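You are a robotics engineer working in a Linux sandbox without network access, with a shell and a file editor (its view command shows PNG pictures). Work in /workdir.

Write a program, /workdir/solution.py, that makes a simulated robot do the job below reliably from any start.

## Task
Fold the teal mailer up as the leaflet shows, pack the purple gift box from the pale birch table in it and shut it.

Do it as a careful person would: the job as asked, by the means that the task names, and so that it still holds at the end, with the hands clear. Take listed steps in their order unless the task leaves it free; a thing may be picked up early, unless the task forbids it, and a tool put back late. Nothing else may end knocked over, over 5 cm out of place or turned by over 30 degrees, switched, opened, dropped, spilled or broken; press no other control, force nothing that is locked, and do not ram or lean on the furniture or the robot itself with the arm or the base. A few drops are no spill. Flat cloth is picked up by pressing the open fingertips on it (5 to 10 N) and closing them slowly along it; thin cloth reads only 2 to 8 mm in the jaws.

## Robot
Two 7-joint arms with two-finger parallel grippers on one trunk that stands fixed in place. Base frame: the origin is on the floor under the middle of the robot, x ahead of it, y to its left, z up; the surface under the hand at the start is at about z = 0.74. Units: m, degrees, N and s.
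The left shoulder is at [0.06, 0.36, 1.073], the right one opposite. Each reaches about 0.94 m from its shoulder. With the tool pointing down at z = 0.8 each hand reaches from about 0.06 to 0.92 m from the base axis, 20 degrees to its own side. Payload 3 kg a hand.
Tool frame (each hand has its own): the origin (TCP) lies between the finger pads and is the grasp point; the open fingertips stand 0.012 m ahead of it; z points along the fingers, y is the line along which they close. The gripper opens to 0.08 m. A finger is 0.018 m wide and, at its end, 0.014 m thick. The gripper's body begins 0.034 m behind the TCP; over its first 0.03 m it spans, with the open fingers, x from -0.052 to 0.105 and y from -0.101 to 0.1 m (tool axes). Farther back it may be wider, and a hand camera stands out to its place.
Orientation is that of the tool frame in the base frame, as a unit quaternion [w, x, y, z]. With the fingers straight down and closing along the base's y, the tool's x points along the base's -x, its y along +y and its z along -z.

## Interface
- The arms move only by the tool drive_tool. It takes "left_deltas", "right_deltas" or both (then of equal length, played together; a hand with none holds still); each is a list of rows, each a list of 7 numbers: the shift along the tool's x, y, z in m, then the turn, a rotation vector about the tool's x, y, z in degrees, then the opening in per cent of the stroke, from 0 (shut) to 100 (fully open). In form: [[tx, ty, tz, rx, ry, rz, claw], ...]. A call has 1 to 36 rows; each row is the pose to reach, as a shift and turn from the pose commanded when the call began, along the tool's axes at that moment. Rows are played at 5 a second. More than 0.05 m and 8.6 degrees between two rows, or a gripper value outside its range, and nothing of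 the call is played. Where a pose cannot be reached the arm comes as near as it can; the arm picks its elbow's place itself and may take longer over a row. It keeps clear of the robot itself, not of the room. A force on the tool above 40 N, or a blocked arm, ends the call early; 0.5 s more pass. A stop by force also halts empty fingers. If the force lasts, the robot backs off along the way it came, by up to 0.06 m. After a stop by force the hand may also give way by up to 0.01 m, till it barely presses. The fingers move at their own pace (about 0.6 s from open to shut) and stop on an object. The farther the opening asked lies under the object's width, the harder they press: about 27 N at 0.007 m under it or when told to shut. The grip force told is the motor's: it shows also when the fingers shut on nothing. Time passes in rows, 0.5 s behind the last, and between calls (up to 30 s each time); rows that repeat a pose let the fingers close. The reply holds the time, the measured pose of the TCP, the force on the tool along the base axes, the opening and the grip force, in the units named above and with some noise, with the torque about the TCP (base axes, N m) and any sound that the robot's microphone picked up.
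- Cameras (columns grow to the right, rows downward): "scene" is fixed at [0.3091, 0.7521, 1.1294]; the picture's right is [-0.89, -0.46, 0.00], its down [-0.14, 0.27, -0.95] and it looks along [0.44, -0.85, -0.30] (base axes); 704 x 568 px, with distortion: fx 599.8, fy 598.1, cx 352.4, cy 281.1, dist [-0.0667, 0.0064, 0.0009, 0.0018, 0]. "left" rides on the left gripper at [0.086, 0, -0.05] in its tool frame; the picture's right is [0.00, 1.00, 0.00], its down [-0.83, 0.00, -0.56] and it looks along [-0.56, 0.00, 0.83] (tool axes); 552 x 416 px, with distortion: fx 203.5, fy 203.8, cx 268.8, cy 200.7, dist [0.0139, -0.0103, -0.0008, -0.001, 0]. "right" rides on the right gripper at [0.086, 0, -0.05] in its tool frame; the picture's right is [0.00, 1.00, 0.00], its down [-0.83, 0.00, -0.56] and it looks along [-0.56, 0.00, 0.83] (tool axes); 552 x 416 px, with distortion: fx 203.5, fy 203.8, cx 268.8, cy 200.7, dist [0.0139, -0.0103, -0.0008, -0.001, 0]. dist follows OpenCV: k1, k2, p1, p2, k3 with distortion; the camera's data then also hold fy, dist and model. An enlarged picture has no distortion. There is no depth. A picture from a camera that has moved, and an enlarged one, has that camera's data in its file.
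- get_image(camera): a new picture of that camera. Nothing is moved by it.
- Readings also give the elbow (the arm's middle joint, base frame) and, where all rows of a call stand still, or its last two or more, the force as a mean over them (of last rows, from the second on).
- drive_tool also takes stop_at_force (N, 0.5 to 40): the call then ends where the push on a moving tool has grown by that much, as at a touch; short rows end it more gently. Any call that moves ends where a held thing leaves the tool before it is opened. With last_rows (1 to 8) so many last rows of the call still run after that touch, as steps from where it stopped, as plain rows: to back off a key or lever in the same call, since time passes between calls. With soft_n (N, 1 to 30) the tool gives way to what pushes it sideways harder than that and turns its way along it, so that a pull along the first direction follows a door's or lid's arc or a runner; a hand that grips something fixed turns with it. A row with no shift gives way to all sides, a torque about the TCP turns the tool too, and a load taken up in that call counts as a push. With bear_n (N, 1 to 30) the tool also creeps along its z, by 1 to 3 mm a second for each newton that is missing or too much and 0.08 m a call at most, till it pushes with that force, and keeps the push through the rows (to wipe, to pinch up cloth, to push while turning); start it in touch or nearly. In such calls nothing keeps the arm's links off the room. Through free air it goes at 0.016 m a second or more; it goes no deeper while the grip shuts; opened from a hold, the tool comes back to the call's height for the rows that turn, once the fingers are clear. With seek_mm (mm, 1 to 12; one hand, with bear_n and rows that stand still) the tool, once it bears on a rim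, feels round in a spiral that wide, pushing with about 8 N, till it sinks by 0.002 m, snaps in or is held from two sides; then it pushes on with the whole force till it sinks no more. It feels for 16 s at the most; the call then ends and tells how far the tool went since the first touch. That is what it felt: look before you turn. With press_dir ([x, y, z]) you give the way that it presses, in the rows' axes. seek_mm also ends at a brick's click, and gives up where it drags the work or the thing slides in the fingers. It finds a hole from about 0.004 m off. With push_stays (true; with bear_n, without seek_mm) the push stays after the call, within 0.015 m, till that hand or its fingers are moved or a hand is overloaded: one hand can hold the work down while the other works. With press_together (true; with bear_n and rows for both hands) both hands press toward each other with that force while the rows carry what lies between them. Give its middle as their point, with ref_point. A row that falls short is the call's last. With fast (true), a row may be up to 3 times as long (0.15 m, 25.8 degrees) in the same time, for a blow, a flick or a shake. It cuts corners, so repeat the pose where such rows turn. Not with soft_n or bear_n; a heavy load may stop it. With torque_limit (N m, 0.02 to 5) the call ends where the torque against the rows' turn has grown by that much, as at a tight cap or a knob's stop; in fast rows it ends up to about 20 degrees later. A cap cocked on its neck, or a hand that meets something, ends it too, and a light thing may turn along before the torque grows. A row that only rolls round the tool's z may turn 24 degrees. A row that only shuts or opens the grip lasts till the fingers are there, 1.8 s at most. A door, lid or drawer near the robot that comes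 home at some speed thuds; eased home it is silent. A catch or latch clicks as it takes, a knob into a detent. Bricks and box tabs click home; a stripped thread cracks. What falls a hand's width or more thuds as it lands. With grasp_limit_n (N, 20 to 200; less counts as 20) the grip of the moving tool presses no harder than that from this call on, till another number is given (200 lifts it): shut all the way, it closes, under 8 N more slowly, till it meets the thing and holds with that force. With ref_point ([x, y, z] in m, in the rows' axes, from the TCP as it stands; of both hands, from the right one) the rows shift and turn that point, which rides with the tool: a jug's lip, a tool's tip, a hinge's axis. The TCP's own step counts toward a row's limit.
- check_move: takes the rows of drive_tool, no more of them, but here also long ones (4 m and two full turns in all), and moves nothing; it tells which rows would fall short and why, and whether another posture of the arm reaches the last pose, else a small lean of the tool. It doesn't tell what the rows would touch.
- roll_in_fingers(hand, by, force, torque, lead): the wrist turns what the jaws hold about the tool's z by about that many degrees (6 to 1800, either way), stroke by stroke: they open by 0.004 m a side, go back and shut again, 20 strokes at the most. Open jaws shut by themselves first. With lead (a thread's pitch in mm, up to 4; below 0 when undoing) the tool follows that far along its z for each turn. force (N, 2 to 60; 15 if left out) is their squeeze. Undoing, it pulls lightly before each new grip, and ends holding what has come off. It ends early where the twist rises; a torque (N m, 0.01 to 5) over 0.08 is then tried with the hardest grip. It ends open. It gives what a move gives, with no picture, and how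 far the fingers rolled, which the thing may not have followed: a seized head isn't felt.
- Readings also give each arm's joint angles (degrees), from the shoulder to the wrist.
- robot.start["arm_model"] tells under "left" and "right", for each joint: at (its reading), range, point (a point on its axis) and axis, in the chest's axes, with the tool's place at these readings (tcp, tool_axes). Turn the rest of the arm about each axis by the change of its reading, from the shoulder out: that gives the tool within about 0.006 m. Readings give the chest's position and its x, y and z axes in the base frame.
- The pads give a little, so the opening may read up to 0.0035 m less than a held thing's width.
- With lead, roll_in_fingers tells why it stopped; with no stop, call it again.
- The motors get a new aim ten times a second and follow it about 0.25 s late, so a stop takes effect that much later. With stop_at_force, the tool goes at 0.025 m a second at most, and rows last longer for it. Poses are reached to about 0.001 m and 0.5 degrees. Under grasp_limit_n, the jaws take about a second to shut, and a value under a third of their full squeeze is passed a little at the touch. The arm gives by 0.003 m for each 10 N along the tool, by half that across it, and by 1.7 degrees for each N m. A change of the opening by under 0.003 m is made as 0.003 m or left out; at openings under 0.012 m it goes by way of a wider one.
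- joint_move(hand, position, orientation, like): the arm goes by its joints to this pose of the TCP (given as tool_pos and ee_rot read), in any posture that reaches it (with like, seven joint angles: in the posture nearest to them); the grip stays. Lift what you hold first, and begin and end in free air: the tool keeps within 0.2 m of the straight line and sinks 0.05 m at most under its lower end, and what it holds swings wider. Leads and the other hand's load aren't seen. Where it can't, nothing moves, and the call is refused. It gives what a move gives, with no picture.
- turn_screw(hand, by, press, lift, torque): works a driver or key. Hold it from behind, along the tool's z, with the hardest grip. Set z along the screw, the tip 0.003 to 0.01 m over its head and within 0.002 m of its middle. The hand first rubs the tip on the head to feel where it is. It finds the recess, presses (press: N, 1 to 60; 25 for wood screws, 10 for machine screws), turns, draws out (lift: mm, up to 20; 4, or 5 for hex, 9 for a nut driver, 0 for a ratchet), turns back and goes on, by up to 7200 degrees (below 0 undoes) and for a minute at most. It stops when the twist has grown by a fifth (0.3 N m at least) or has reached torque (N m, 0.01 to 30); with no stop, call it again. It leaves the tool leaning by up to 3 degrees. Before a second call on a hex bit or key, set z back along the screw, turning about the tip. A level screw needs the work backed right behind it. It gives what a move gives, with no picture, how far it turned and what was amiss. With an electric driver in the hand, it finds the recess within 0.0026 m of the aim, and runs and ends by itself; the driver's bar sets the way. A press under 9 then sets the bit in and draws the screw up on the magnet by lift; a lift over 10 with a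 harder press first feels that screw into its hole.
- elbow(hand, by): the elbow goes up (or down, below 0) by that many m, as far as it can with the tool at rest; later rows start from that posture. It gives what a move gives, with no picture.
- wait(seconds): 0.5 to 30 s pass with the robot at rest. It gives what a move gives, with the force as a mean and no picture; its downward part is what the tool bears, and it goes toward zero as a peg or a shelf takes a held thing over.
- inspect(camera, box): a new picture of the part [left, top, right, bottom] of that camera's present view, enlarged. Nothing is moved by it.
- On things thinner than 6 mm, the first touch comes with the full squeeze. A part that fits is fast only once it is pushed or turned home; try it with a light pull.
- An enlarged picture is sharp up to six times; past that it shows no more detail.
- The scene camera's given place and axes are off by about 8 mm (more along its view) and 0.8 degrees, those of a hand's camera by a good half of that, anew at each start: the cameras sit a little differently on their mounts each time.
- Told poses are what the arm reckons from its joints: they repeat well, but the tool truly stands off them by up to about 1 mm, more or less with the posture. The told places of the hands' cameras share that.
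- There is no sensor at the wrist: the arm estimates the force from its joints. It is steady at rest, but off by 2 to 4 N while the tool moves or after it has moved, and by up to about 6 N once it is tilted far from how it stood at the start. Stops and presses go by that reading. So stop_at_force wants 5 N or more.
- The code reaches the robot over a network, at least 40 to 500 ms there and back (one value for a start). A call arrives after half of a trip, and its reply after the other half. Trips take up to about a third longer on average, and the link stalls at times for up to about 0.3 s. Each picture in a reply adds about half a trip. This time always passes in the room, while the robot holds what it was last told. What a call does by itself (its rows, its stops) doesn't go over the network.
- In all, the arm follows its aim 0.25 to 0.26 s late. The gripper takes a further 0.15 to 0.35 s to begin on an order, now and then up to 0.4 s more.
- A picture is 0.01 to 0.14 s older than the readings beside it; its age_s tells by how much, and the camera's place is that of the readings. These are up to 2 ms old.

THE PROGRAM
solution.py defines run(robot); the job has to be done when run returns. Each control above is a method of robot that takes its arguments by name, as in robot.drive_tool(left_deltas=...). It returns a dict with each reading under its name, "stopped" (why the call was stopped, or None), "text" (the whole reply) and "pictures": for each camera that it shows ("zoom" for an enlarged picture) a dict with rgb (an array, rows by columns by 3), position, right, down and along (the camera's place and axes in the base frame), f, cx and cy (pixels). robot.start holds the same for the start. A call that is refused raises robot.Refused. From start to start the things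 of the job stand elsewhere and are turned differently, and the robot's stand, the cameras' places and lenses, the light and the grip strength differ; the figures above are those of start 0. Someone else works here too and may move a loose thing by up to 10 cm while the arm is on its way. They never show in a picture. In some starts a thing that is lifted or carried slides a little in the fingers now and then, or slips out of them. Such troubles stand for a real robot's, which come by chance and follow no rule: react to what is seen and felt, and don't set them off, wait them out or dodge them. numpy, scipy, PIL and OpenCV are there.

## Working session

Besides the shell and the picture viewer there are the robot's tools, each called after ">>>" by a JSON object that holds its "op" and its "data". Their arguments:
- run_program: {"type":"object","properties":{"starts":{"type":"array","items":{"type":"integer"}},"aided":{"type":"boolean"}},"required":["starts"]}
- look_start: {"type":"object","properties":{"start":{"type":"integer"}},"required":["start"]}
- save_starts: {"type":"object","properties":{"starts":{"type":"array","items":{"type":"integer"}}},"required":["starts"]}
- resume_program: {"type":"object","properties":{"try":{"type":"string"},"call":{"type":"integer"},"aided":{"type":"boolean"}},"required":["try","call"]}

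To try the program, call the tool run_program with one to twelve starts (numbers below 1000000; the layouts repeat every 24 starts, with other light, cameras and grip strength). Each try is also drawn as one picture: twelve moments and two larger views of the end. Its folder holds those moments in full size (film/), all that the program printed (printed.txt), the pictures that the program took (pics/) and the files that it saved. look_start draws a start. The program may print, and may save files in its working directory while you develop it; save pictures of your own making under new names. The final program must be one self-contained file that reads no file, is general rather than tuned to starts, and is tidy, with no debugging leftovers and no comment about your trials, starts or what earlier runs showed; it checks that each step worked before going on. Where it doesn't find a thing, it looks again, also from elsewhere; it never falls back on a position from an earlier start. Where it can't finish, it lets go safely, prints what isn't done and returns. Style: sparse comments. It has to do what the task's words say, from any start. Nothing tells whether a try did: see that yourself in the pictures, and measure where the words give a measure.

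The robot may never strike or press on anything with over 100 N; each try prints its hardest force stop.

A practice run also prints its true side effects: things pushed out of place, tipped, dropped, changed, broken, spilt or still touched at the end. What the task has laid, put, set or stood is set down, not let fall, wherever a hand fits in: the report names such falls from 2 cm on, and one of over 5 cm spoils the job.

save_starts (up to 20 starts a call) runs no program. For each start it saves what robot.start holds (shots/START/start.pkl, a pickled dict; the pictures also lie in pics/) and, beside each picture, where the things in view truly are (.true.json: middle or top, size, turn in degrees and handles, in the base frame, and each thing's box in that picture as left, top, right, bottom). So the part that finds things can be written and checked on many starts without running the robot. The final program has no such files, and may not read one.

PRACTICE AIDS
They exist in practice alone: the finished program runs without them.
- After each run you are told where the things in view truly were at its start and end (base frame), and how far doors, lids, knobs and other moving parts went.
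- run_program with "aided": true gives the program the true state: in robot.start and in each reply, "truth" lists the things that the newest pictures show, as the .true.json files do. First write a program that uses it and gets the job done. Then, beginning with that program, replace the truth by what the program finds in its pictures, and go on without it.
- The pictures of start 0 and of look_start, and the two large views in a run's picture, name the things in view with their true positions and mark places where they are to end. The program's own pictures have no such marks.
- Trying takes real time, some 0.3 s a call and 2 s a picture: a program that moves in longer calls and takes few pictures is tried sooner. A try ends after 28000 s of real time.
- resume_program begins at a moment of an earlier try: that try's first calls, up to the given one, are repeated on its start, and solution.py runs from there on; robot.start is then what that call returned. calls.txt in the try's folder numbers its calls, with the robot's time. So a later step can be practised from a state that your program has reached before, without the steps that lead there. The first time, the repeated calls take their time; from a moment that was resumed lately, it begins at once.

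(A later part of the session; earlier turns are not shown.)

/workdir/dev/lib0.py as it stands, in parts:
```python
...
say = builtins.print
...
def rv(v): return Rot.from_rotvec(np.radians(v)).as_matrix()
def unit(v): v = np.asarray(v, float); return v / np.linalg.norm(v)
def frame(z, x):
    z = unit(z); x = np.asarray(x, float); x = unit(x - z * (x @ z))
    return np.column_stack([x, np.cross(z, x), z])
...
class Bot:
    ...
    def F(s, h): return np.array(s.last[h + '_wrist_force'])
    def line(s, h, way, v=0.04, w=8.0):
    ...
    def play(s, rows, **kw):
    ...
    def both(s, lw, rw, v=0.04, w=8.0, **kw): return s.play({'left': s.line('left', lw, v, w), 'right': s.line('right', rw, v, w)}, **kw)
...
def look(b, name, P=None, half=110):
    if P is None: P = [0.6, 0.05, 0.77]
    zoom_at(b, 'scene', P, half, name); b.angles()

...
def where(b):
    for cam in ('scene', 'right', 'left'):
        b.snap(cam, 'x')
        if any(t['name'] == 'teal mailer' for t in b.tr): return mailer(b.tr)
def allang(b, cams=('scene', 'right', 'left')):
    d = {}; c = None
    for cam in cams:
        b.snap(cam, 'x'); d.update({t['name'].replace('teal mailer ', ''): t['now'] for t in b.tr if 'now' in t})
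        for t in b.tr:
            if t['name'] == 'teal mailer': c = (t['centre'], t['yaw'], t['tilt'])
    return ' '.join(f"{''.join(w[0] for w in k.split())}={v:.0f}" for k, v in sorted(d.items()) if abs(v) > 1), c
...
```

```bash
cd /workdir; cat > dev/lib1.py <<'EOF'
def yaw_of(M): return np.degrees(np.arctan2(M[1, 0], M[0, 0]))
def wrap(a): return (a + 180) % 360 - 180
def sind(a): return np.sin(np.radians(a))
def cosd(a): return np.cos(np.radians(a))
RH = {'left': frame([0, -0.15, -1], [0, 1, 0]), 'right': frame([0, 0.15, -1], [0, -1, 0])}
def stroke(b, c, M, pts, d, dpsi, ctr=(0, 0), dz=0.003):
    P = {h: c + M @ np.array([*q, 0]) for h, q in pts.items()}; z0 = 0.0152; o = c + M @ [*ctr, 0]
    b.play({h: b.line(h, [(P[h] + Z * 0.05, RH[h], 0), (P[h] + Z * (z0 + 0.003),)]) for h in pts})
    b.play({h: b.line(h, [(P[h] + Z * (z0 - dz),)], v=0.002) for h in pts})
    n = int((np.linalg.norm(d) + (abs(np.radians(dpsi)) * max(np.linalg.norm(P[h] - o) for h in pts))) / 0.008) + 1
    b.play({h: [(o + np.array([*d, 0]) * t + rv([0, 0, dpsi * t]) @ (P[h] - o) + Z * (z0 - dz), RH[h], 0) for t in np.arange(1, n + 1) / n] + b.line(h, []) for h in pts})
    b.play({h: b.line(h, [(b.cmd[h][0] + Z * 0.04,)]) for h in pts})
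def lowest(R, w):
    return min((R @ [sx * 0.009, sy * (w / 2 + 0.0135), 0.012])[2] for sx in (-1, 1) for sy in (-1, 1))
def press_pose(P, R, w):
    """fingertips' lowest edge at P"""
    p = P - R @ [0.009 * -np.sign(round(R[2, 0], 3)), 0, 0.012]; p[2] = P[2] - lowest(R, w)
    return p
def push_pose(o, u, A, lean, L, r, over=0.008, g=0):
    """finger side behind a flap hinged at o, flat along u, raised by A"""
    R = frame(-Z - u * np.tan(np.radians(lean)), u); d = u * cosd(A) + Z * sind(A); n = u * sind(A) - Z * cosd(A)
    e = o + d * L + R[:, 2] * over if A + lean <= 90 else o + d * r + n * 0.001
    return e + R @ [0.009, 0, -0.012], R, g
EOF
cat > dev/e13.py <<'EOF'
def main(robot):
    b = Bot(robot); xe = 0.48
    b.both([(np.array([0.6, 0.25, 0.9]), RH['left'], 0)], [(np.array([0.6, -0.15, 0.9]), RH['right'], 0)])
    c, M = where(b)
    stroke(b, c, M, {'left': (-0.156, 0), 'right': (0.156, 0)}, (-0.05, 0.05), 40, (0, 0.055))
    c, M = where(b); say(c, yaw_of(M))
    stroke(b, c, M, {'left': (-0.093, 0.15), 'right': (0.105, -0.073)}, (0, 0), 25, (0, 0.055))
    c, M = where(b); say(c, yaw_of(M))
    stroke(b, c, M, {'left': (0, 0.212), 'right': (0.105, -0.073)}, (0, 0), -yaw_of(M) + 4, (0, 0.055))
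    c, M = where(b); say(c, yaw_of(M))
    for i in range(3):
        d = np.array([xe + 0.025, 0.0]) - c[:2]
        if np.linalg.norm(d) < 0.005 and abs(yaw_of(M)) < 2: break
        stroke(b, c, M, {'left': (0.093, 0.15), 'right': (0.105, -0.073)}, d + 0.007 * unit(d), -yaw_of(M))
        c, M = where(b); say(c, yaw_of(M))
    b.both([(np.array([0.55, 0.25, 0.9]),)], [(np.array([0.55, -0.2, 0.9]),)])
    say('MARK', len(open('log.txt').readlines()))
    c, M = where(b); W = lambda x, y, z: c + M @ np.array([x, y, z])
    Rl = M @ frame([0, -np.tan(np.radians(20)), -1], [0, 1, 0]); pl = press_pose(W(0.03, 0.035, 0.002), Rl, 0.05)
    o = W(-0.055, -0.051, 0.001); u = M @ [0, -1, 0]
    at = lambda A: push_pose(o, u, A, np.interp(A, [20, 60], [25, 10]), 0.044, 0.036)
    p, R, g = at(0)
    b.both([(pl + Z * 0.05, Rl, 62), (pl + Z * 0.004,)], [(p + u * 0.02 + Z * 0.08, R, 0), (p + u * 0.02 - Z * 0.004,)])
    b.both([(pl - Z * 0.006,)], [(p + u * 0.002 - Z * 0.004,)], v=0.0025)
    prev = 0
    for A in (60, 120, 135, 145, 152):
        b.play({'right': [at(a) for a in np.linspace(prev, A, int((A - prev) / 5) + 2)]}); prev = A
        say(A, b.F('right'), *allang(b))
    b.play({'right': [at(a) for a in np.arange(150, 60, -10)]})
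    b.both([(b.cmd['left'][0] + Z * 0.03,), (b.cmd['left'][0] + [0, 0.15, 0.1],)], [(b.cmd['right'][0] + Z * 0.1,)])
    say(*allang(b)); look(b, 'c1', W(0, 0, 0.02), 110)
EOF
cat dev/lib0.py dev/lib1.py dev/e13.py > solution.py
```

```text
(no output)
```

>>> {"op": "run_program", "data": {"starts": [0], "aided": true}}

```text
start 0: the program ran to its end; ended at 26 s after 15 calls; force stops 1, the hardest at 40 N; side effects: po box flap is still touched; picture: runs/021_start0/film.png
truly, at the start (base frame, m): teal mailer middle [0.604, 0.042, 0.741], turned -89.0 degrees; gift box middle [0.67, -0.192, 0.75], turned -89.0 degrees; teal mailer inside top [0.608, 0.042, 0.742], turned -89.0 degrees; gift box middle [0.69, -0.28, 0.75], turned 3.0 degrees; teal mailer left inner wall middle [0.602, 0.198, 0.741], turned to 0.0 degrees (shut 90.0, open 0.0); teal mailer left wall top middle [0.602, 0.174, 0.741], turned to 0.0 degrees (shut 90.0, open 0.0); teal mailer right inner wall middle [0.605, -0.114, 0.741], turned to 0.0 degrees (shut 90.0, open 0.0); teal mailer left outer wall middle [0.603, 0.15, 0.741], turned to -0.0 degrees (shut 90.0, open 0.0); teal mailer right wall top middle [0.605, -0.091, 0.741], turned to 0.0 degrees (shut 90.0, open 0.0); teal mailer left back ear middle [0.674, 0.147, 0.741], turned to 0.0 degrees (shut 90.0, open 0.0); teal mailer left front ear middle [0.531, 0.146, 0.741], turned to -0.0 degrees (shut 90.0, open 0.0); teal mailer right outer wall middle [0.605, -0.066, 0.741], turned to -0.0 degrees (shut 90.0, open 0.0); gift box middle [0.69, 0.4, 0.75], turned 5.0 degrees; teal mailer right front ear middle [0.533, -0.064, 0.741], turned to -0.0 degrees (shut 90.0, open 0.0); teal mailer right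 back ear middle [0.676, -0.063, 0.741], turned to 0.0 degrees (shut 90.0, open 0.0); teal mailer left lid wing middle [0.75, 0.136, 0.741], turned to 0.0 degrees (shut 90.0, open 0.0)
truly, at the end (base frame, m): teal mailer middle [0.571, 0.049, 0.741], turned -21.0 degrees; gift box middle [0.67, -0.192, 0.75], turned -89.0 degrees; teal mailer inside top [0.572, 0.053, 0.742], turned -21.0 degrees; teal mailer tuck flap middle [0.649, 0.248, 0.741], turned to -0.0 degrees (shut 90.0, open 0.0); teal mailer right front ear middle [0.643, -0.055, 0.741], turned to -0.0 degrees (shut 90.0, open 0.0); teal mailer right inner wall middle [0.716, -0.007, 0.741], turned to 0.0 degrees (shut 90.0, open 0.0); teal mailer right wall top middle [0.694, 0.001, 0.741], turned to -0.0 degrees (shut 90.0, open 0.0); teal mailer lid middle [0.623, 0.184, 0.741], turned to 0.0 degrees (shut 90.0, open 0.0); teal mailer right outer wall middle [0.671, 0.01, 0.741], turned to -0.0 degrees (shut 90.0, open 0.0); teal mailer left lid wing middle [0.537, 0.22, 0.741], turned to 0.0 degrees (shut 90.0, open 0.0); teal mailer right lid wing middle [0.711, 0.153, 0.741], turned to 0.0 degrees (shut 90.0, open 0.0); teal mailer back wall middle [0.597, 0.117, 0.741], turned to -0.0 degrees (shut 90.0, open 0.0); teal mailer right back ear middle [0.695, 0.078, 0.741], turned to 0.0 degrees (shut 90.0, open 0.0); teal mailer front wall middle [0.544, -0.018, 0.741], turned to 0.0 degrees (shut 90.0, open 0.0); gift box middle [0.69, 0.4, 0.75], turned 5.0 degrees; teal mailer left back ear middle [0.499, 0.154, 0.741], turned to 0.0 degrees (shut 90.0, open 0.0)
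truly, parts that move: teal mailer left inner wall turns from 90 (shut) to 0 (open) degrees: 0 at the start, 0 to 0 on the way, 0 at the end; teal mailer left wall top turns from 90 (shut) to 0 (open) degrees: 0 at the start, 0 to 0 on the way, -0 at the end; teal mailer right inner wall turns from 90 (shut) to 0 (open) degrees: 0 at the start, 0 to 0.1 on the way, 0 at the end; teal mailer left outer wall turns from 90 (shut) to 0 (open) degrees: -0 at the start, -0 to -0 on the way, -0 at the end; teal mailer right wall top turns from 90 (shut) to 0 (open) degrees: 0 at the start, 0 to 0 on the way, -0 at the end; teal mailer left back ear turns from 90 (shut) to 0 (open) degrees: 0 at the start, 0 to 0 on the way, 0 at the end; teal mailer left front ear turns from 90 (shut) to 0 (open) degrees: -0 at the start, -0 to -0 on the way, 0 at the end; teal mailer right outer wall turns from 90 (shut) to 0 (open) degrees: -0 at the start, -0 to -0 on the way, -0 at the end
[0.571 0.059 0.74 ] -58.00000000000001
[0.576 0.047 0.74 ] -40.0
ABORT stopped in row 12 (right hand): the force on the tool passed its limit at 40 N (the readings are from after the stop); the commanded pose is now the measured one
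```

```bash
cd /workdir; ls dev runs; cat dev/lib0.py; cat dev/lib1.py; cat dev/e13.py
```

```text
dev:
e1.py
e10.py
e11.py
e12.py
e13.py
e2.py
e3.py
e4.py
e5.py
e6.py
e7.py
e8.py
e9.py
geo.py
lib0.py
lib1.py
mont.py

runs:
003_start0
004_start0
005_start0
006_start0
007_start0
008_start0
009_start0
010_start0
011_start0
012_start0
013_start0
014_start0
015_start0
016_start0
017_start0
018_start0
019_start0
020_start0
021_start0
import numpy as np, time
from PIL import Image
from scipy.spatial.transform import Rotation as Rot, Slerp
np.set_printoptions(precision=4, suppress=True, linewidth=200)
H = ('left', 'right')
import builtins
_log = open('log.txt', 'w')
say = builtins.print
def print(*a): builtins.print(*a, file=_log, flush=True)
def q2R(q): return Rot.from_quat([q[1], q[2], q[3], q[0]]).as_matrix()
def rv(v): return Rot.from_rotvec(np.radians(v)).as_matrix()
def unit(v): v = np.asarray(v, float); return v / np.linalg.norm(v)
def frame(z, x):
    z = unit(z); x = np.asarray(x, float); x = unit(x - z * (x @ z))
    return np.column_stack([x, np.cross(z, x), z])
DOWN = frame([0, 0, -1], [-1, 0, 0])
class Bot:
    def __init__(s, robot):
        s.r = robot; s.last = robot.start; s.cmd = {}; s.grip = {}; s.n = 0; s.loud = False
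        for h in H: s.sync(h); s.grip[h] = min(100, 100 * robot.start[h + '_width'] / 0.08)
    def pose(s, h): return np.array(s.last[h + '_tool_pos']), q2R(s.last[h + '_ee_rot'])
    def sync(s, h): s.cmd[h] = s.pose(h)
    def F(s, h): return np.array(s.last[h + '_wrist_force'])
    def line(s, h, way, v=0.04, w=8.0):
        p0, R0 = s.cmd[h]; g0 = s.grip[h]; rows = []
        for item in way:
            p, R, g = (list(item) + [None, None])[:3]
            p = p0 if p is None else np.asarray(p, float); R = R0 if R is None else R; g = g0 if g is None else g
            d = Rot.from_matrix(R0.T @ R).as_rotvec()
            n = max(1, int(np.ceil(max(np.linalg.norm(p - p0) / v, np.degrees(np.linalg.norm(d)) / w) - 1e-6)))
            for i in range(1, n + 1):
                t = i / n
                rows.append((p0 + t * (p - p0), R0 @ Rot.from_rotvec(t * d).as_matrix(), g))
            p0, R0, g0 = p, R, g
        return rows
    def play(s, rows, **kw):
        n = max(len(r) for r in rows.values())
        rows = {h: r + [r[-1]] * (n - len(r)) for h, r in rows.items()}
        for k in range(0, n, 36):
            a = {}
            for h, r in rows.items():
                p0, R0 = s.cmd[h]
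                a[h + '_deltas'] = [[*map(float, R0.T @ (p - p0)), *map(float, np.degrees(Rot.from_matrix(R0.T @ R).as_rotvec())), float(g)] for p, R, g in r[k:k + 36]]
            t = time.time()
            s.last = s.r.drive_tool(**a, **kw); s.n += 1
            for h, r in rows.items():
                p, R, g = r[k:k + 36][-1]; s.cmd[h] = (p, R); s.grip[h] = g
            short = 'out of reach' in s.last['text']
            if s.last['stopped'] or 'bear_n' in kw or short:
                for h in rows: s.sync(h)
            print(f"#{s.n} t={s.last['time_s']} ", *[f"{h[0]} p={s.pose(h)[0]} err={1000*(s.pose(h)[0]-rows[h][min(n-1,k+35)][0]).round(4)} ang={np.degrees(Rot.from_matrix(s.pose(h)[1]@rows[h][min(n-1,k+35)][1].T).as_rotvec()).round(1)} F={s.F(h)} M={s.last[h+'_moment']} w={s.last[h+'_width']} g={s.last[h+'_finger_force']}" for h in rows])
            extra = [l for l in s.last['text'].split('\n') if not l.startswith(('left_', 'right_', 'time_s', 'chest', 'left joints', 'right joints', 'stops so far'))]
            if extra: print('   >', ' | '.join(extra)[:500])
            if short or (s.last['stopped'] and 'stop_at_force' not in kw): raise SystemError(' | '.join(extra)[:300])
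            if s.last['stopped']: return False
        return True
    def go(s, h, *way, v=0.04, w=8.0, **kw): return s.play({h: s.line(h, way, v, w)}, **kw)
    def both(s, lw, rw, v=0.04, w=8.0, **kw): return s.play({'left': s.line('left', lw, v, w), 'right': s.line('right', rw, v, w)}, **kw)
    def snap(s, cam, name, box=None):
        r = s.r.inspect(camera=cam, box=[int(b) for b in box]) if box is not None else s.r.get_image(camera=cam)
        p = r['pictures']['zoom' if box is not None else cam]
        Image.fromarray(np.asarray(p['rgb']).astype(np.uint8)).save(name + '.png')
        s.tr = r.get('truth'); return p
    def angles(s, tr=None):
        tr = tr or s.tr or []
        (say if s.loud else print)('   ANG', {t['name'].replace('teal mailer ', ''): t['now'] for t in tr if 'now' in t and abs(t['now']) > 0.4}, [(t['centre'], t['yaw'], t['tilt']) for t in tr if t['name'] == 'teal mailer'], 'seen', len(tr))
def project(p, P):
    d = np.asarray(P) - p['position']; w = d @ p['along']
    return np.array([p['cx'] + p['f'] * (d @ p['right']) / w, p['cy'] + p['f'] * (d @ p['down']) / w])
def zoom_at(b, cam, P, half, name):
    p = b.r.start['pictures']['scene'] if cam == 'scene' and 'scene' in b.r.start.get('pictures', {}) else b.r.get_image(camera=cam)['pictures'][cam]
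    u, v = project(p, P); h, w = p['rgb'].shape[:2]; hv = half * h / w
    u = np.clip(u, half, w - half); v = np.clip(v, hv, h - hv)
    return b.snap(cam, name, [u - half, v - hv, u + half, v + hv])
def mailer(tr):
    m = [t for t in tr if t['name'] == 'teal mailer'][0]
    Rm = rv([0, 0, m['yaw']]); c = np.array([*m['centre'][:2], 0.74])
    return c, Rm
def look(b, name, P=None, half=110):
    if P is None: P = [0.6, 0.05, 0.77]
    zoom_at(b, 'scene', P, half, name); b.angles()

def run(robot):
    try: main(robot)
    except SystemError as e: say('ABORT', e)
def ang(b, name=None):
    d = {}
    for cam in ('scene', 'right', 'left'):
        b.snap(cam, 'x'); d.update({t['name'].replace('teal mailer ', ''): t['now'] for t in b.tr if 'now' in t})
        if name in d: return d[name]
    return d if name is None else None
Z = np.array([0, 0, 1.0])
def where(b):
    for cam in ('scene', 'right', 'left'):
        b.snap(cam, 'x')
        if any(t['name'] == 'teal mailer' for t in b.tr): return mailer(b.tr)
def allang(b, cams=('scene', 'right', 'left')):
    d = {}; c = None
    for cam in cams:
        b.snap(cam, 'x'); d.update({t['name'].replace('teal mailer ', ''): t['now'] for t in b.tr if 'now' in t})
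        for t in b.tr:
            if t['name'] == 'teal mailer': c = (t['centre'], t['yaw'], t['tilt'])
    return ' '.join(f"{''.join(w[0] for w in k.split())}={v:.0f}" for k, v in sorted(d.items()) if abs(v) > 1), c
from scipy.optimize import fsolve
def yaw_of(M): return np.degrees(np.arctan2(M[1, 0], M[0, 0]))
def wrap(a): return (a + 180) % 360 - 180
def sind(a): return np.sin(np.radians(a))
def cosd(a): return np.cos(np.radians(a))
RH = {'left': frame([0, -0.15, -1], [0, 1, 0]), 'right': frame([0, 0.15, -1], [0, -1, 0])}
def stroke(b, c, M, pts, d, dpsi, ctr=(0, 0), dz=0.003):
    P = {h: c + M @ np.array([*q, 0]) for h, q in pts.items()}; z0 = 0.0152; o = c + M @ [*ctr, 0]
    b.play({h: b.line(h, [(P[h] + Z * 0.05, RH[h], 0), (P[h] + Z * (z0 + 0.003),)]) for h in pts})
    b.play({h: b.line(h, [(P[h] + Z * (z0 - dz),)], v=0.002) for h in pts})
    n = int((np.linalg.norm(d) + (abs(np.radians(dpsi)) * max(np.linalg.norm(P[h] - o) for h in pts))) / 0.008) + 1
    b.play({h: [(o + np.array([*d, 0]) * t + rv([0, 0, dpsi * t]) @ (P[h] - o) + Z * (z0 - dz), RH[h], 0) for t in np.arange(1, n + 1) / n] + b.line(h, []) for h in pts})
    b.play({h: b.line(h, [(b.cmd[h][0] + Z * 0.04,)]) for h in pts})
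def lowest(R, w):
    return min((R @ [sx * 0.009, sy * (w / 2 + 0.0135), 0.012])[2] for sx in (-1, 1) for sy in (-1, 1))
def press_pose(P, R, w):
    """fingertips' lowest edge at P"""
    p = P - R @ [0.009 * -np.sign(round(R[2, 0], 3)), 0, 0.012]; p[2] = P[2] - lowest(R, w)
    return p
def push_pose(o, u, A, lean, L, r, over=0.008, g=0):
    """finger side behind a flap hinged at o, flat along u, raised by A"""
    R = frame(-Z - u * np.tan(np.radians(lean)), u); d = u * cosd(A) + Z * sind(A); n = u * sind(A) - Z * cosd(A)
    e = o + d * L + R[:, 2] * over if A + lean <= 90 else o + d * r + n * 0.001
    return e + R @ [0.009, 0, -0.012], R, g
def main(robot):
    b = Bot(robot); xe = 0.48
    b.both([(np.array([0.6, 0.25, 0.9]), RH['left'], 0)], [(np.array([0.6, -0.15, 0.9]), RH['right'], 0)])
    c, M = where(b)
    stroke(b, c, M, {'left': (-0.156, 0), 'right': (0.156, 0)}, (-0.05, 0.05), 40, (0, 0.055))
    c, M = where(b); say(c, yaw_of(M))
    stroke(b, c, M, {'left': (-0.093, 0.15), 'right': (0.105, -0.073)}, (0, 0), 25, (0, 0.055))
    c, M = where(b); say(c, yaw_of(M))
    stroke(b, c, M, {'left': (0, 0.212), 'right': (0.105, -0.073)}, (0, 0), -yaw_of(M) + 4, (0, 0.055))
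    c, M = where(b); say(c, yaw_of(M))
    for i in range(3):
        d = np.array([xe + 0.025, 0.0]) - c[:2]
        if np.linalg.norm(d) < 0.005 and abs(yaw_of(M)) < 2: break
        stroke(b, c, M, {'left': (0.093, 0.15), 'right': (0.105, -0.073)}, d + 0.007 * unit(d), -yaw_of(M))
        c, M = where(b); say(c, yaw_of(M))
    b.both([(np.array([0.55, 0.25, 0.9]),)], [(np.array([0.55, -0.2, 0.9]),)])
    say('MARK', len(open('log.txt').readlines()))
    c, M = where(b); W = lambda x, y, z: c + M @ np.array([x, y, z])
    Rl = M @ frame([0, -np.tan(np.radians(20)), -1], [0, 1, 0]); pl = press_pose(W(0.03, 0.035, 0.002), Rl, 0.05)
    o = W(-0.055, -0.051, 0.001); u = M @ [0, -1, 0]
    at = lambda A: push_pose(o, u, A, np.interp(A, [20, 60], [25, 10]), 0.044, 0.036)
    p, R, g = at(0)
    b.both([(pl + Z * 0.05, Rl, 62), (pl + Z * 0.004,)], [(p + u * 0.02 + Z * 0.08, R, 0), (p + u * 0.02 - Z * 0.004,)])
    b.both([(pl - Z * 0.006,)], [(p + u * 0.002 - Z * 0.004,)], v=0.0025)
    prev = 0
    for A in (60, 120, 135, 145, 152):
        b.play({'right': [at(a) for a in np.linspace(prev, A, int((A - prev) / 5) + 2)]}); prev = A
        say(A, b.F('right'), *allang(b))
    b.play({'right': [at(a) for a in np.arange(150, 60, -10)]})
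    b.both([(b.cmd['left'][0] + Z * 0.03,), (b.cmd['left'][0] + [0, 0.15, 0.1],)], [(b.cmd['right'][0] + Z * 0.1,)])
    say(*allang(b)); look(b, 'c1', W(0, 0, 0.02), 110)
```

```bash
cd /workdir; cat runs/021_start0/log.txt | cut -c1-260 | tail -40; ls runs/021_start0; ls start0/pics shots/0 shots/0/pics
```

```text
#1 t=3.1  l p=[0.6    0.2504 0.8995] err=[ 0.   0.4 -0.5] ang=[ 0.1 -0.  -0.1] F=[-1.2  0.5 -0.6] M=[-0.23, -0.26, 0.03] w=0.0 g=21.1 r p=[ 0.6003 -0.1497  0.8996] err=[ 0.3  0.3 -0.4] ang=[ 0.1 -0.1  0.2] F=[ 0.6 -0.2  0.2] M=[0.1, 0.14, 0.01] w=0.0 g=21.0
#2 t=5.0  l p=[0.601  0.1972 0.7581] err=[-0.3 -0.8 -0.1] ang=[-0.1 -0.  -0.2] F=[-1.6 -0.7 -0.4] M=[0.18, -0.2, 0.1] w=0.0 g=21.1 r p=[ 0.6065 -0.1145  0.7579] err=[-0.2 -0.5 -0.3] ang=[0.1 0.  0. ] F=[-0.3  0.4  0.4] M=[-0.04, -0.03, 0.05] w=0.0 g=21.7
#3 t=6.2  l p=[0.6011 0.1975 0.7554] err=[-0.2 -0.5  3.2] ang=[ 0.  -0.1  0. ] F=[-2.8  0.5  6.8] M=[0.14, -0.07, 0.29] w=0.0 g=21.2 r p=[ 0.6073 -0.1143  0.7551] err=[ 0.6 -0.3  2.9] ang=[-0.  -0.2 -0. ] F=[-1.  -1.4  6.4] M=[-0.24, 0.15, 0.08] w=0.0 g=21.0
#4 t=11.6  l p=[0.467  0.1752 0.7555] err=[1.9 0.6 3.3] ang=[ 0.1 -0.3  0. ] F=[2.9 3.  5.8] M=[-0.06, -0.04, -0.1] w=0.0 g=20.9 r p=[ 0.6703 -0.0623  0.7553] err=[ 0.5 -1.4  3.1] ang=[-0.2 -0.1 -0. ] F=[-0.7 -5.2  8.9] M=[0.03, 0.14, 0.14] w=0.0 g=21.1
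#5 t=12.6  l p=[0.4647 0.1744 0.7925] err=[-0.4 -0.2  0.3] ang=[ 0.  -0.1  0. ] F=[-0.1  0.9 -0.9] M=[-0.17, -0.09, -0.05] w=0.0 g=20.5 r p=[ 0.6699 -0.0602  0.792 ] err=[ 0.1  0.7 -0.2] ang=[ 0.1 -0.2 -0. ] F=[0.6 0.6 0.5] M=[-0.01, 0.12, 0.1] w=0.0 g=21.1
#6 t=15.0  l p=[0.6493 0.2177 0.7586] err=[0.4 0.3 0.4] ang=[-0.1  0.   0. ] F=[-0.3  0.1 -0.6] M=[-0.26, 0.1, 0.05] w=0.0 g=21.2 r p=[ 0.5647 -0.0686  0.7581] err=[-0.   0.1 -0.1] ang=[0.1 0.  0. ] F=[-0.9 -0.2 -0.9] M=[-0.06, 0.05, 0.05] w=0.0 g=20.8
#7 t=16.2  l p=[0.649  0.2172 0.7554] err=[ 0.1 -0.2  3.2] ang=[ 0.  -0.1  0. ] F=[-2.5 -0.6  5.3] M=[-0.02, -0.05, 0.14] w=0.0 g=20.8 r p=[ 0.5646 -0.0688  0.7551] err=[-0.1 -0.1  2.9] ang=[-0.  -0.1 -0. ] F=[-1.8 -0.9  9. ] M=[-0.21, 0.21, 0.09] w=0.0 g=20.7
#8 t=18.8  l p=[0.5929 0.2188 0.7558] err=[1.5 0.3 3.6] ang=[ 0.  -0.2  0. ] F=[3.2 1.2 5. ] M=[0.03, -0.13, 0.03] w=0.0 g=21.1 r p=[ 0.6355 -0.0765  0.7552] err=[-0.5 -0.1  3. ] ang=[-0.1 -0.   0.1] F=[-6.   0.2  8.9] M=[-0.32, -0.14, 0.12] w=0.0 g=21.2
#9 t=19.7  l p=[0.5908 0.2185 0.7926] err=[-0.6  0.   0.4] ang=[-0.1  0.   0. ] F=[-0.2  1.  -1.1] M=[-0.09, -0.1, 0.07] w=0.0 g=21.4 r p=[ 0.6354 -0.0774  0.792 ] err=[-0.6 -1.  -0.2] ang=[0.1 0.  0. ] F=[0.  0.2 0.6] M=[-0.03, 0.13, 0.08] w=0.0 g=21.1
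#10 t=21.9  l p=[0.7123 0.2088 0.7584] err=[ 0.  -0.6  0.2] ang=[-0.1 -0.  -0.2] F=[ 0.  -0.2 -1.7] M=[-0.11, -0.16, 0.1] w=0.0 g=20.8 r p=[ 0.6094 -0.0769  0.7579] err=[-0.1 -0.5 -0.3] ang=[0.1 0.  0. ] F=[ 0.   0.1 -0.3] M=[-0.14, 0.09, 0.02] w=0.0 g=21.2
#11 t=23.1  l p=[0.7125 0.209  0.7556] err=[ 0.2 -0.4  3.4] ang=[ 0.  -0.1 -0.1] F=[-2.7  1.3  5.4] M=[-0.11, -0.09, 0.13] w=0.0 g=21.2 r p=[ 0.6099 -0.0766  0.7552] err=[ 0.4 -0.2  3. ] ang=[-0.  -0.1 -0. ] F=[-2.8 -0.6  6.6] M=[-0.26, 0.05, 0.13] w=0.0 g=20.
#12 t=26.0  l p=[0.6434 0.2428 0.7557] err=[43.  -3.   3.5] ang=[ 0.  -0.2  0. ] F=[-5.1  2.3  5.5] M=[0.03, -0.23, 0.07] w=0.0 g=21.3 r p=[ 0.6877 -0.0586  0.7537] err=[-37.3 -27.4   1.5] ang=[-0.2  0.2 -0.1] F=[-2.4 -1.8  5. ] M=[0.15, 0.12, 0.13] w=0.0104 g
   > stopped in row 12 (right hand): the force on the tool passed its limit at 40 N (the readings are from after the stop); the commanded pose is now the measured one
calls.txt
film
film.png
log.txt
pics
printed.txt
solution.py
x.png
shots/0:
pics
start.pkl

shots/0/pics:
000_left.json
000_left.png
000_left.true.json
000_right.json
000_right.png
000_right.true.json
000_scene.json
000_scene.png
000_scene.true.json

start0/pics:
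000_left.json
000_left.png
000_right.json
000_right.png
000_scene.json
000_scene.png
```

View /workdir/start0/pics/000_scene.png

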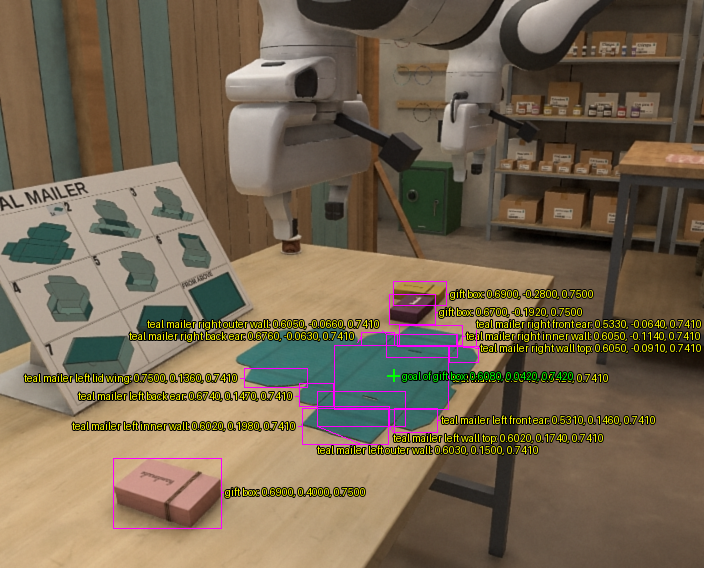

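View /workdir/runs/021_start0/film.png

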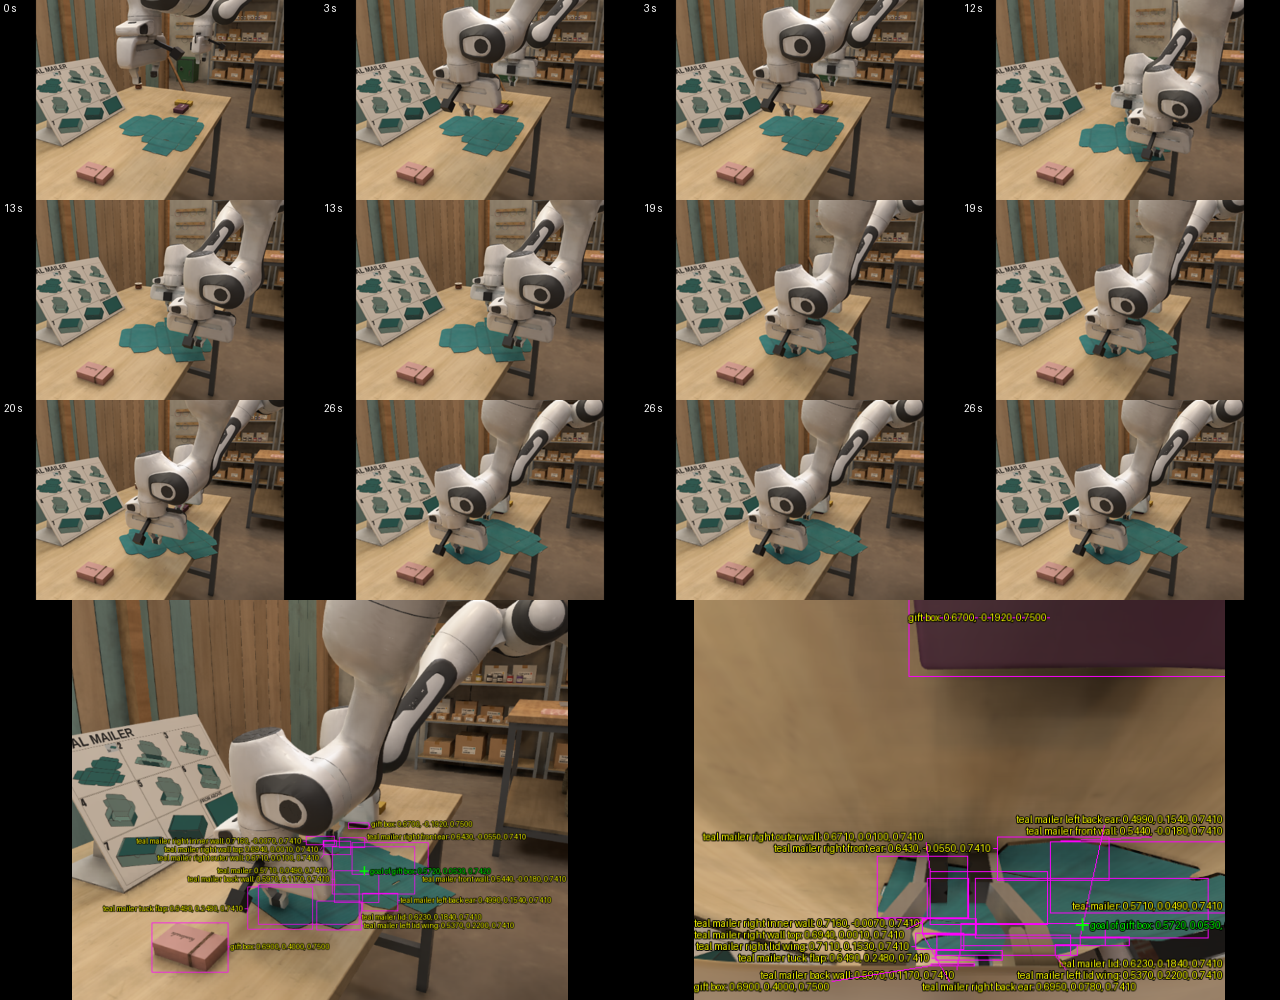

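```bash
cd /workdir; cat >> dev/lib1.py <<'EOF'
PAIRS = [((-0.156, 0), (0.156, 0)), ((0, 0.213), (0, -0.074))]
def place(b, ct, yt, tol=0.004, n=14):
    for i in range(n):
        c, M = where(b); y = yaw_of(M); e = wrap(yt - y); say('  place', c[:2], round(y, 1))
        ctr = np.array([0, 0.055, 0]); d = (np.array([*ct, 0.74]) + rv([0, 0, yt]) @ ctr - c - M @ ctr)[:2]
        if abs(e) < 2 and np.linalg.norm(np.array(ct) - c[:2]) < tol: return c, M
        dpsi = np.clip(e / 0.78, -42, 42)
        if abs(e) > 30: d = d + [0.08, 0]
        d = d * min(1.15, (0.04 if abs(e) > 30 else 0.1) / np.linalg.norm(d))
        Mm = M @ rv([0, 0, dpsi * 0.5])
        pr = max(PAIRS, key=lambda q: abs((Mm @ unit([q[0][0] - q[1][0], q[0][1] - q[1][1], 0]))[1]))
        pr = sorted(pr, key=lambda q: -(Mm @ [*q, 0])[1]); pts = {}
        for h, q in zip(H, pr):
            q = np.array([*q, 0.]); mv = M.T @ [*d, 0] + np.radians(dpsi) * np.cross(Z, q - ctr)
            pts[h] = (q - 0.1 * mv)[:2]
        try: stroke(b, c, M, pts, d, dpsi, ctr[:2])
        except SystemError as e:
            say('stop', e); b.play({h: b.line(h, [(b.cmd[h][0] + Z * 0.04, None, 0)]) for h in H})
    return where(b)
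EOF
cat > dev/e14.py <<'EOF'
def main(robot):
    b = Bot(robot); xe = 0.48
    b.both([(np.array([0.6, 0.25, 0.9]), RH['left'], 0)], [(np.array([0.6, -0.15, 0.9]), RH['right'], 0)])
    place(b, (xe + 0.025, 0.03), 0)
    b.both([(np.array([0.55, 0.25, 0.9]),)], [(np.array([0.55, -0.2, 0.9]),)])
    c, M = where(b); W = lambda x, y, z: c + M @ np.array([x, y, z])
    Rl = M @ frame([0, -np.tan(np.radians(20)), -1], [0, 1, 0]); pl = press_pose(W(0.03, 0.035, 0.002), Rl, 0.05)
    o = W(-0.055, -0.051, 0.001); u = M @ [0, -1, 0]
    at = lambda A: push_pose(o, u, A, np.interp(A, [20, 60], [25, 10]), 0.044, 0.036)
    p, R, g = at(0)
    b.both([(pl + Z * 0.05, Rl, 62), (pl + Z * 0.004,)], [(p + u * 0.02 + Z * 0.08, R, 0), (p + u * 0.02 - Z * 0.004,)])
    b.both([(pl - Z * 0.006,)], [(p + u * 0.002 - Z * 0.004,)], v=0.0025)
    prev = 0
    for A in (60, 120, 135, 145, 152):
        b.play({'right': [at(a) for a in np.linspace(prev, A, int((A - prev) / 5) + 2)]}); prev = A
        say(A, b.F('right'), *allang(b))
    b.play({'right': [at(a) for a in np.arange(150, 60, -10)]})
    b.both([(b.cmd['left'][0] + Z * 0.03,), (b.cmd['left'][0] + [0, 0.15, 0.1],)], [(b.cmd['right'][0] + Z * 0.1,)])
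    say(*allang(b)); look(b, 'c1', W(0, 0, 0.02), 110)
EOF
cat dev/lib0.py dev/lib1.py dev/e14.py > solution.py
```

```text
(no output)
```

>>> {"op": "run_program", "data": {"starts": [0], "aided": true}}

```text
start 0: the program ran to its end; ended at 68 s after 52 calls; force stops 0; side effects: none; picture: runs/022_start0/film.png
truly, at the start (base frame, m): teal mailer middle [0.604, 0.042, 0.741], turned -89.0 degrees; gift box middle [0.67, -0.192, 0.75], turned -89.0 degrees; teal mailer inside top [0.608, 0.042, 0.742], turned -89.0 degrees; gift box middle [0.69, -0.28, 0.75], turned 3.0 degrees; teal mailer left inner wall middle [0.602, 0.198, 0.741], turned to 0.0 degrees (shut 90.0, open 0.0); teal mailer left wall top middle [0.602, 0.174, 0.741], turned to 0.0 degrees (shut 90.0, open 0.0); teal mailer right inner wall middle [0.605, -0.114, 0.741], turned to 0.0 degrees (shut 90.0, open 0.0); teal mailer left outer wall middle [0.603, 0.15, 0.741], turned to -0.0 degrees (shut 90.0, open 0.0); teal mailer right wall top middle [0.605, -0.091, 0.741], turned to 0.0 degrees (shut 90.0, open 0.0); teal mailer left back ear middle [0.674, 0.147, 0.741], turned to 0.0 degrees (shut 90.0, open 0.0); teal mailer left front ear middle [0.531, 0.146, 0.741], turned to -0.0 degrees (shut 90.0, open 0.0); teal mailer right outer wall middle [0.605, -0.066, 0.741], turned to -0.0 degrees (shut 90.0, open 0.0); gift box middle [0.69, 0.4, 0.75], turned 5.0 degrees; teal mailer right front ear middle [0.533, -0.064, 0.741], turned to -0.0 degrees (shut 90.0, open 0.0); teal mailer right back ear middle [0.676, -0.063, 0.741], turned to 0.0 degrees (shut 90.0, open 0.0); teal mailer left lid wing middle [0.75, 0.136, 0.741], turned to 0.0 degrees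 (shut 90.0, open 0.0)
truly, at the end (base frame, m): teal mailer middle [0.503, 0.031, 0.741], turned -1.0 degrees; gift box middle [0.67, -0.192, 0.75], turned -89.0 degrees; teal mailer inside top [0.503, 0.035, 0.742], turned -1.0 degrees; teal mailer tuck flap middle [0.506, 0.244, 0.741], turned to 0.0 degrees (shut 90.0, open 0.0); teal mailer lid middle [0.505, 0.176, 0.741], turned to 0.0 degrees (shut 90.0, open 0.0); teal mailer right lid wing middle [0.598, 0.177, 0.741], turned to 0.0 degrees (shut 90.0, open 0.0); teal mailer left front ear middle [0.398, -0.024, 0.761], turned to -8.1 degrees (shut 90.0, open 0.0); teal mailer front wall middle [0.503, -0.022, 0.763], turned to 84.1 degrees (shut 90.0, open 0.0); teal mailer back wall middle [0.504, 0.104, 0.741], turned to 0.2 degrees (shut 90.0, open 0.0); teal mailer left lid wing middle [0.411, 0.179, 0.741], turned to 0.0 degrees (shut 90.0, open 0.0); teal mailer left outer wall middle [0.395, 0.032, 0.741], turned to -0.0 degrees (shut 90.0, open 0.0); teal mailer right back ear middle [0.609, 0.101, 0.741], turned to 0.0 degrees (shut 90.0, open 0.0); teal mailer left wall top middle [0.371, 0.032, 0.741], turned to -0.0 degrees (shut 90.0, open 0.0); teal mailer left inner wall middle [0.347, 0.032, 0.741], turned to 0.0 degrees (shut 90.0, open 0.0); teal mailer right front ear middle [0.608, -0.026, 0.761], turned to -8.1 degrees (shut 90.0, open 0.0); teal mailer left back ear middle [0.399, 0.103, 0.741], turned to 0.0 degrees (shut 90.0, open 0.0)
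truly, parts that move: teal mailer left inner wall turns from 90 (shut) to 0 (open) degrees: 0 at the start, 0 to 0 on the way, 0 at the end; teal mailer left wall top turns from 90 (shut) to 0 (open) degrees: 0 at the start, 0 to 0 on the way, -0 at the end; teal mailer right inner wall turns from 90 (shut) to 0 (open) degrees: 0 at the start, 0 to 0.1 on the way, 0.1 at the end; teal mailer left outer wall turns from 90 (shut) to 0 (open) degrees: -0 at the start, -0 to -0 on the way, -0 at the end; teal mailer right wall top turns from 90 (shut) to 0 (open) degrees: 0 at the start, 0 to 0 on the way, -0 at the end; teal mailer left back ear turns from 90 (shut) to 0 (open) degrees: 0 at the start, 0 to 0 on the way, 0 at the end; teal mailer left front ear turns from 90 (shut) to 0 (open) degrees: -0 at the start, -23.7 to -0 on the way, -8.1 at the end; teal mailer right outer wall turns from 90 (shut) to 0 (open) degrees: -0 at the start, -0 to -0 on the way, 0 at the end
  place [0.604 0.042] -89.0
  place [0.59  0.031] -59.0
  place [0.584 0.031] -28.0
  place [0.529 0.034] -2.0
  place [0.503 0.03 ] 0.0
60 [ 0.  -3.5 -1. ] fw=58 ([0.503, 0.031, 0.741], -1.0, 0)
120 [ 0.  -3.   0.7] fw=118 ([0.503, 0.031, 0.741], -1.0, 0)
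135 [ 0.7 -3.   2.3] fw=133 ([0.503, 0.031, 0.741], -1.0, 0)
145 [-1.3 -5.3  5.8] fw=142 lfe=-10 rfe=-10 ([0.503, 0.031, 0.741], -1.0, 0)
152 [-0.9 -6.2  7.5] fw=148 lfe=-24 rfe=-24 ([0.503, 0.031, 0.741], -1.0, 0)
fw=84 lfe=-8 rfe=-8 ([0.503, 0.031, 0.741], -1.0, 0)
```

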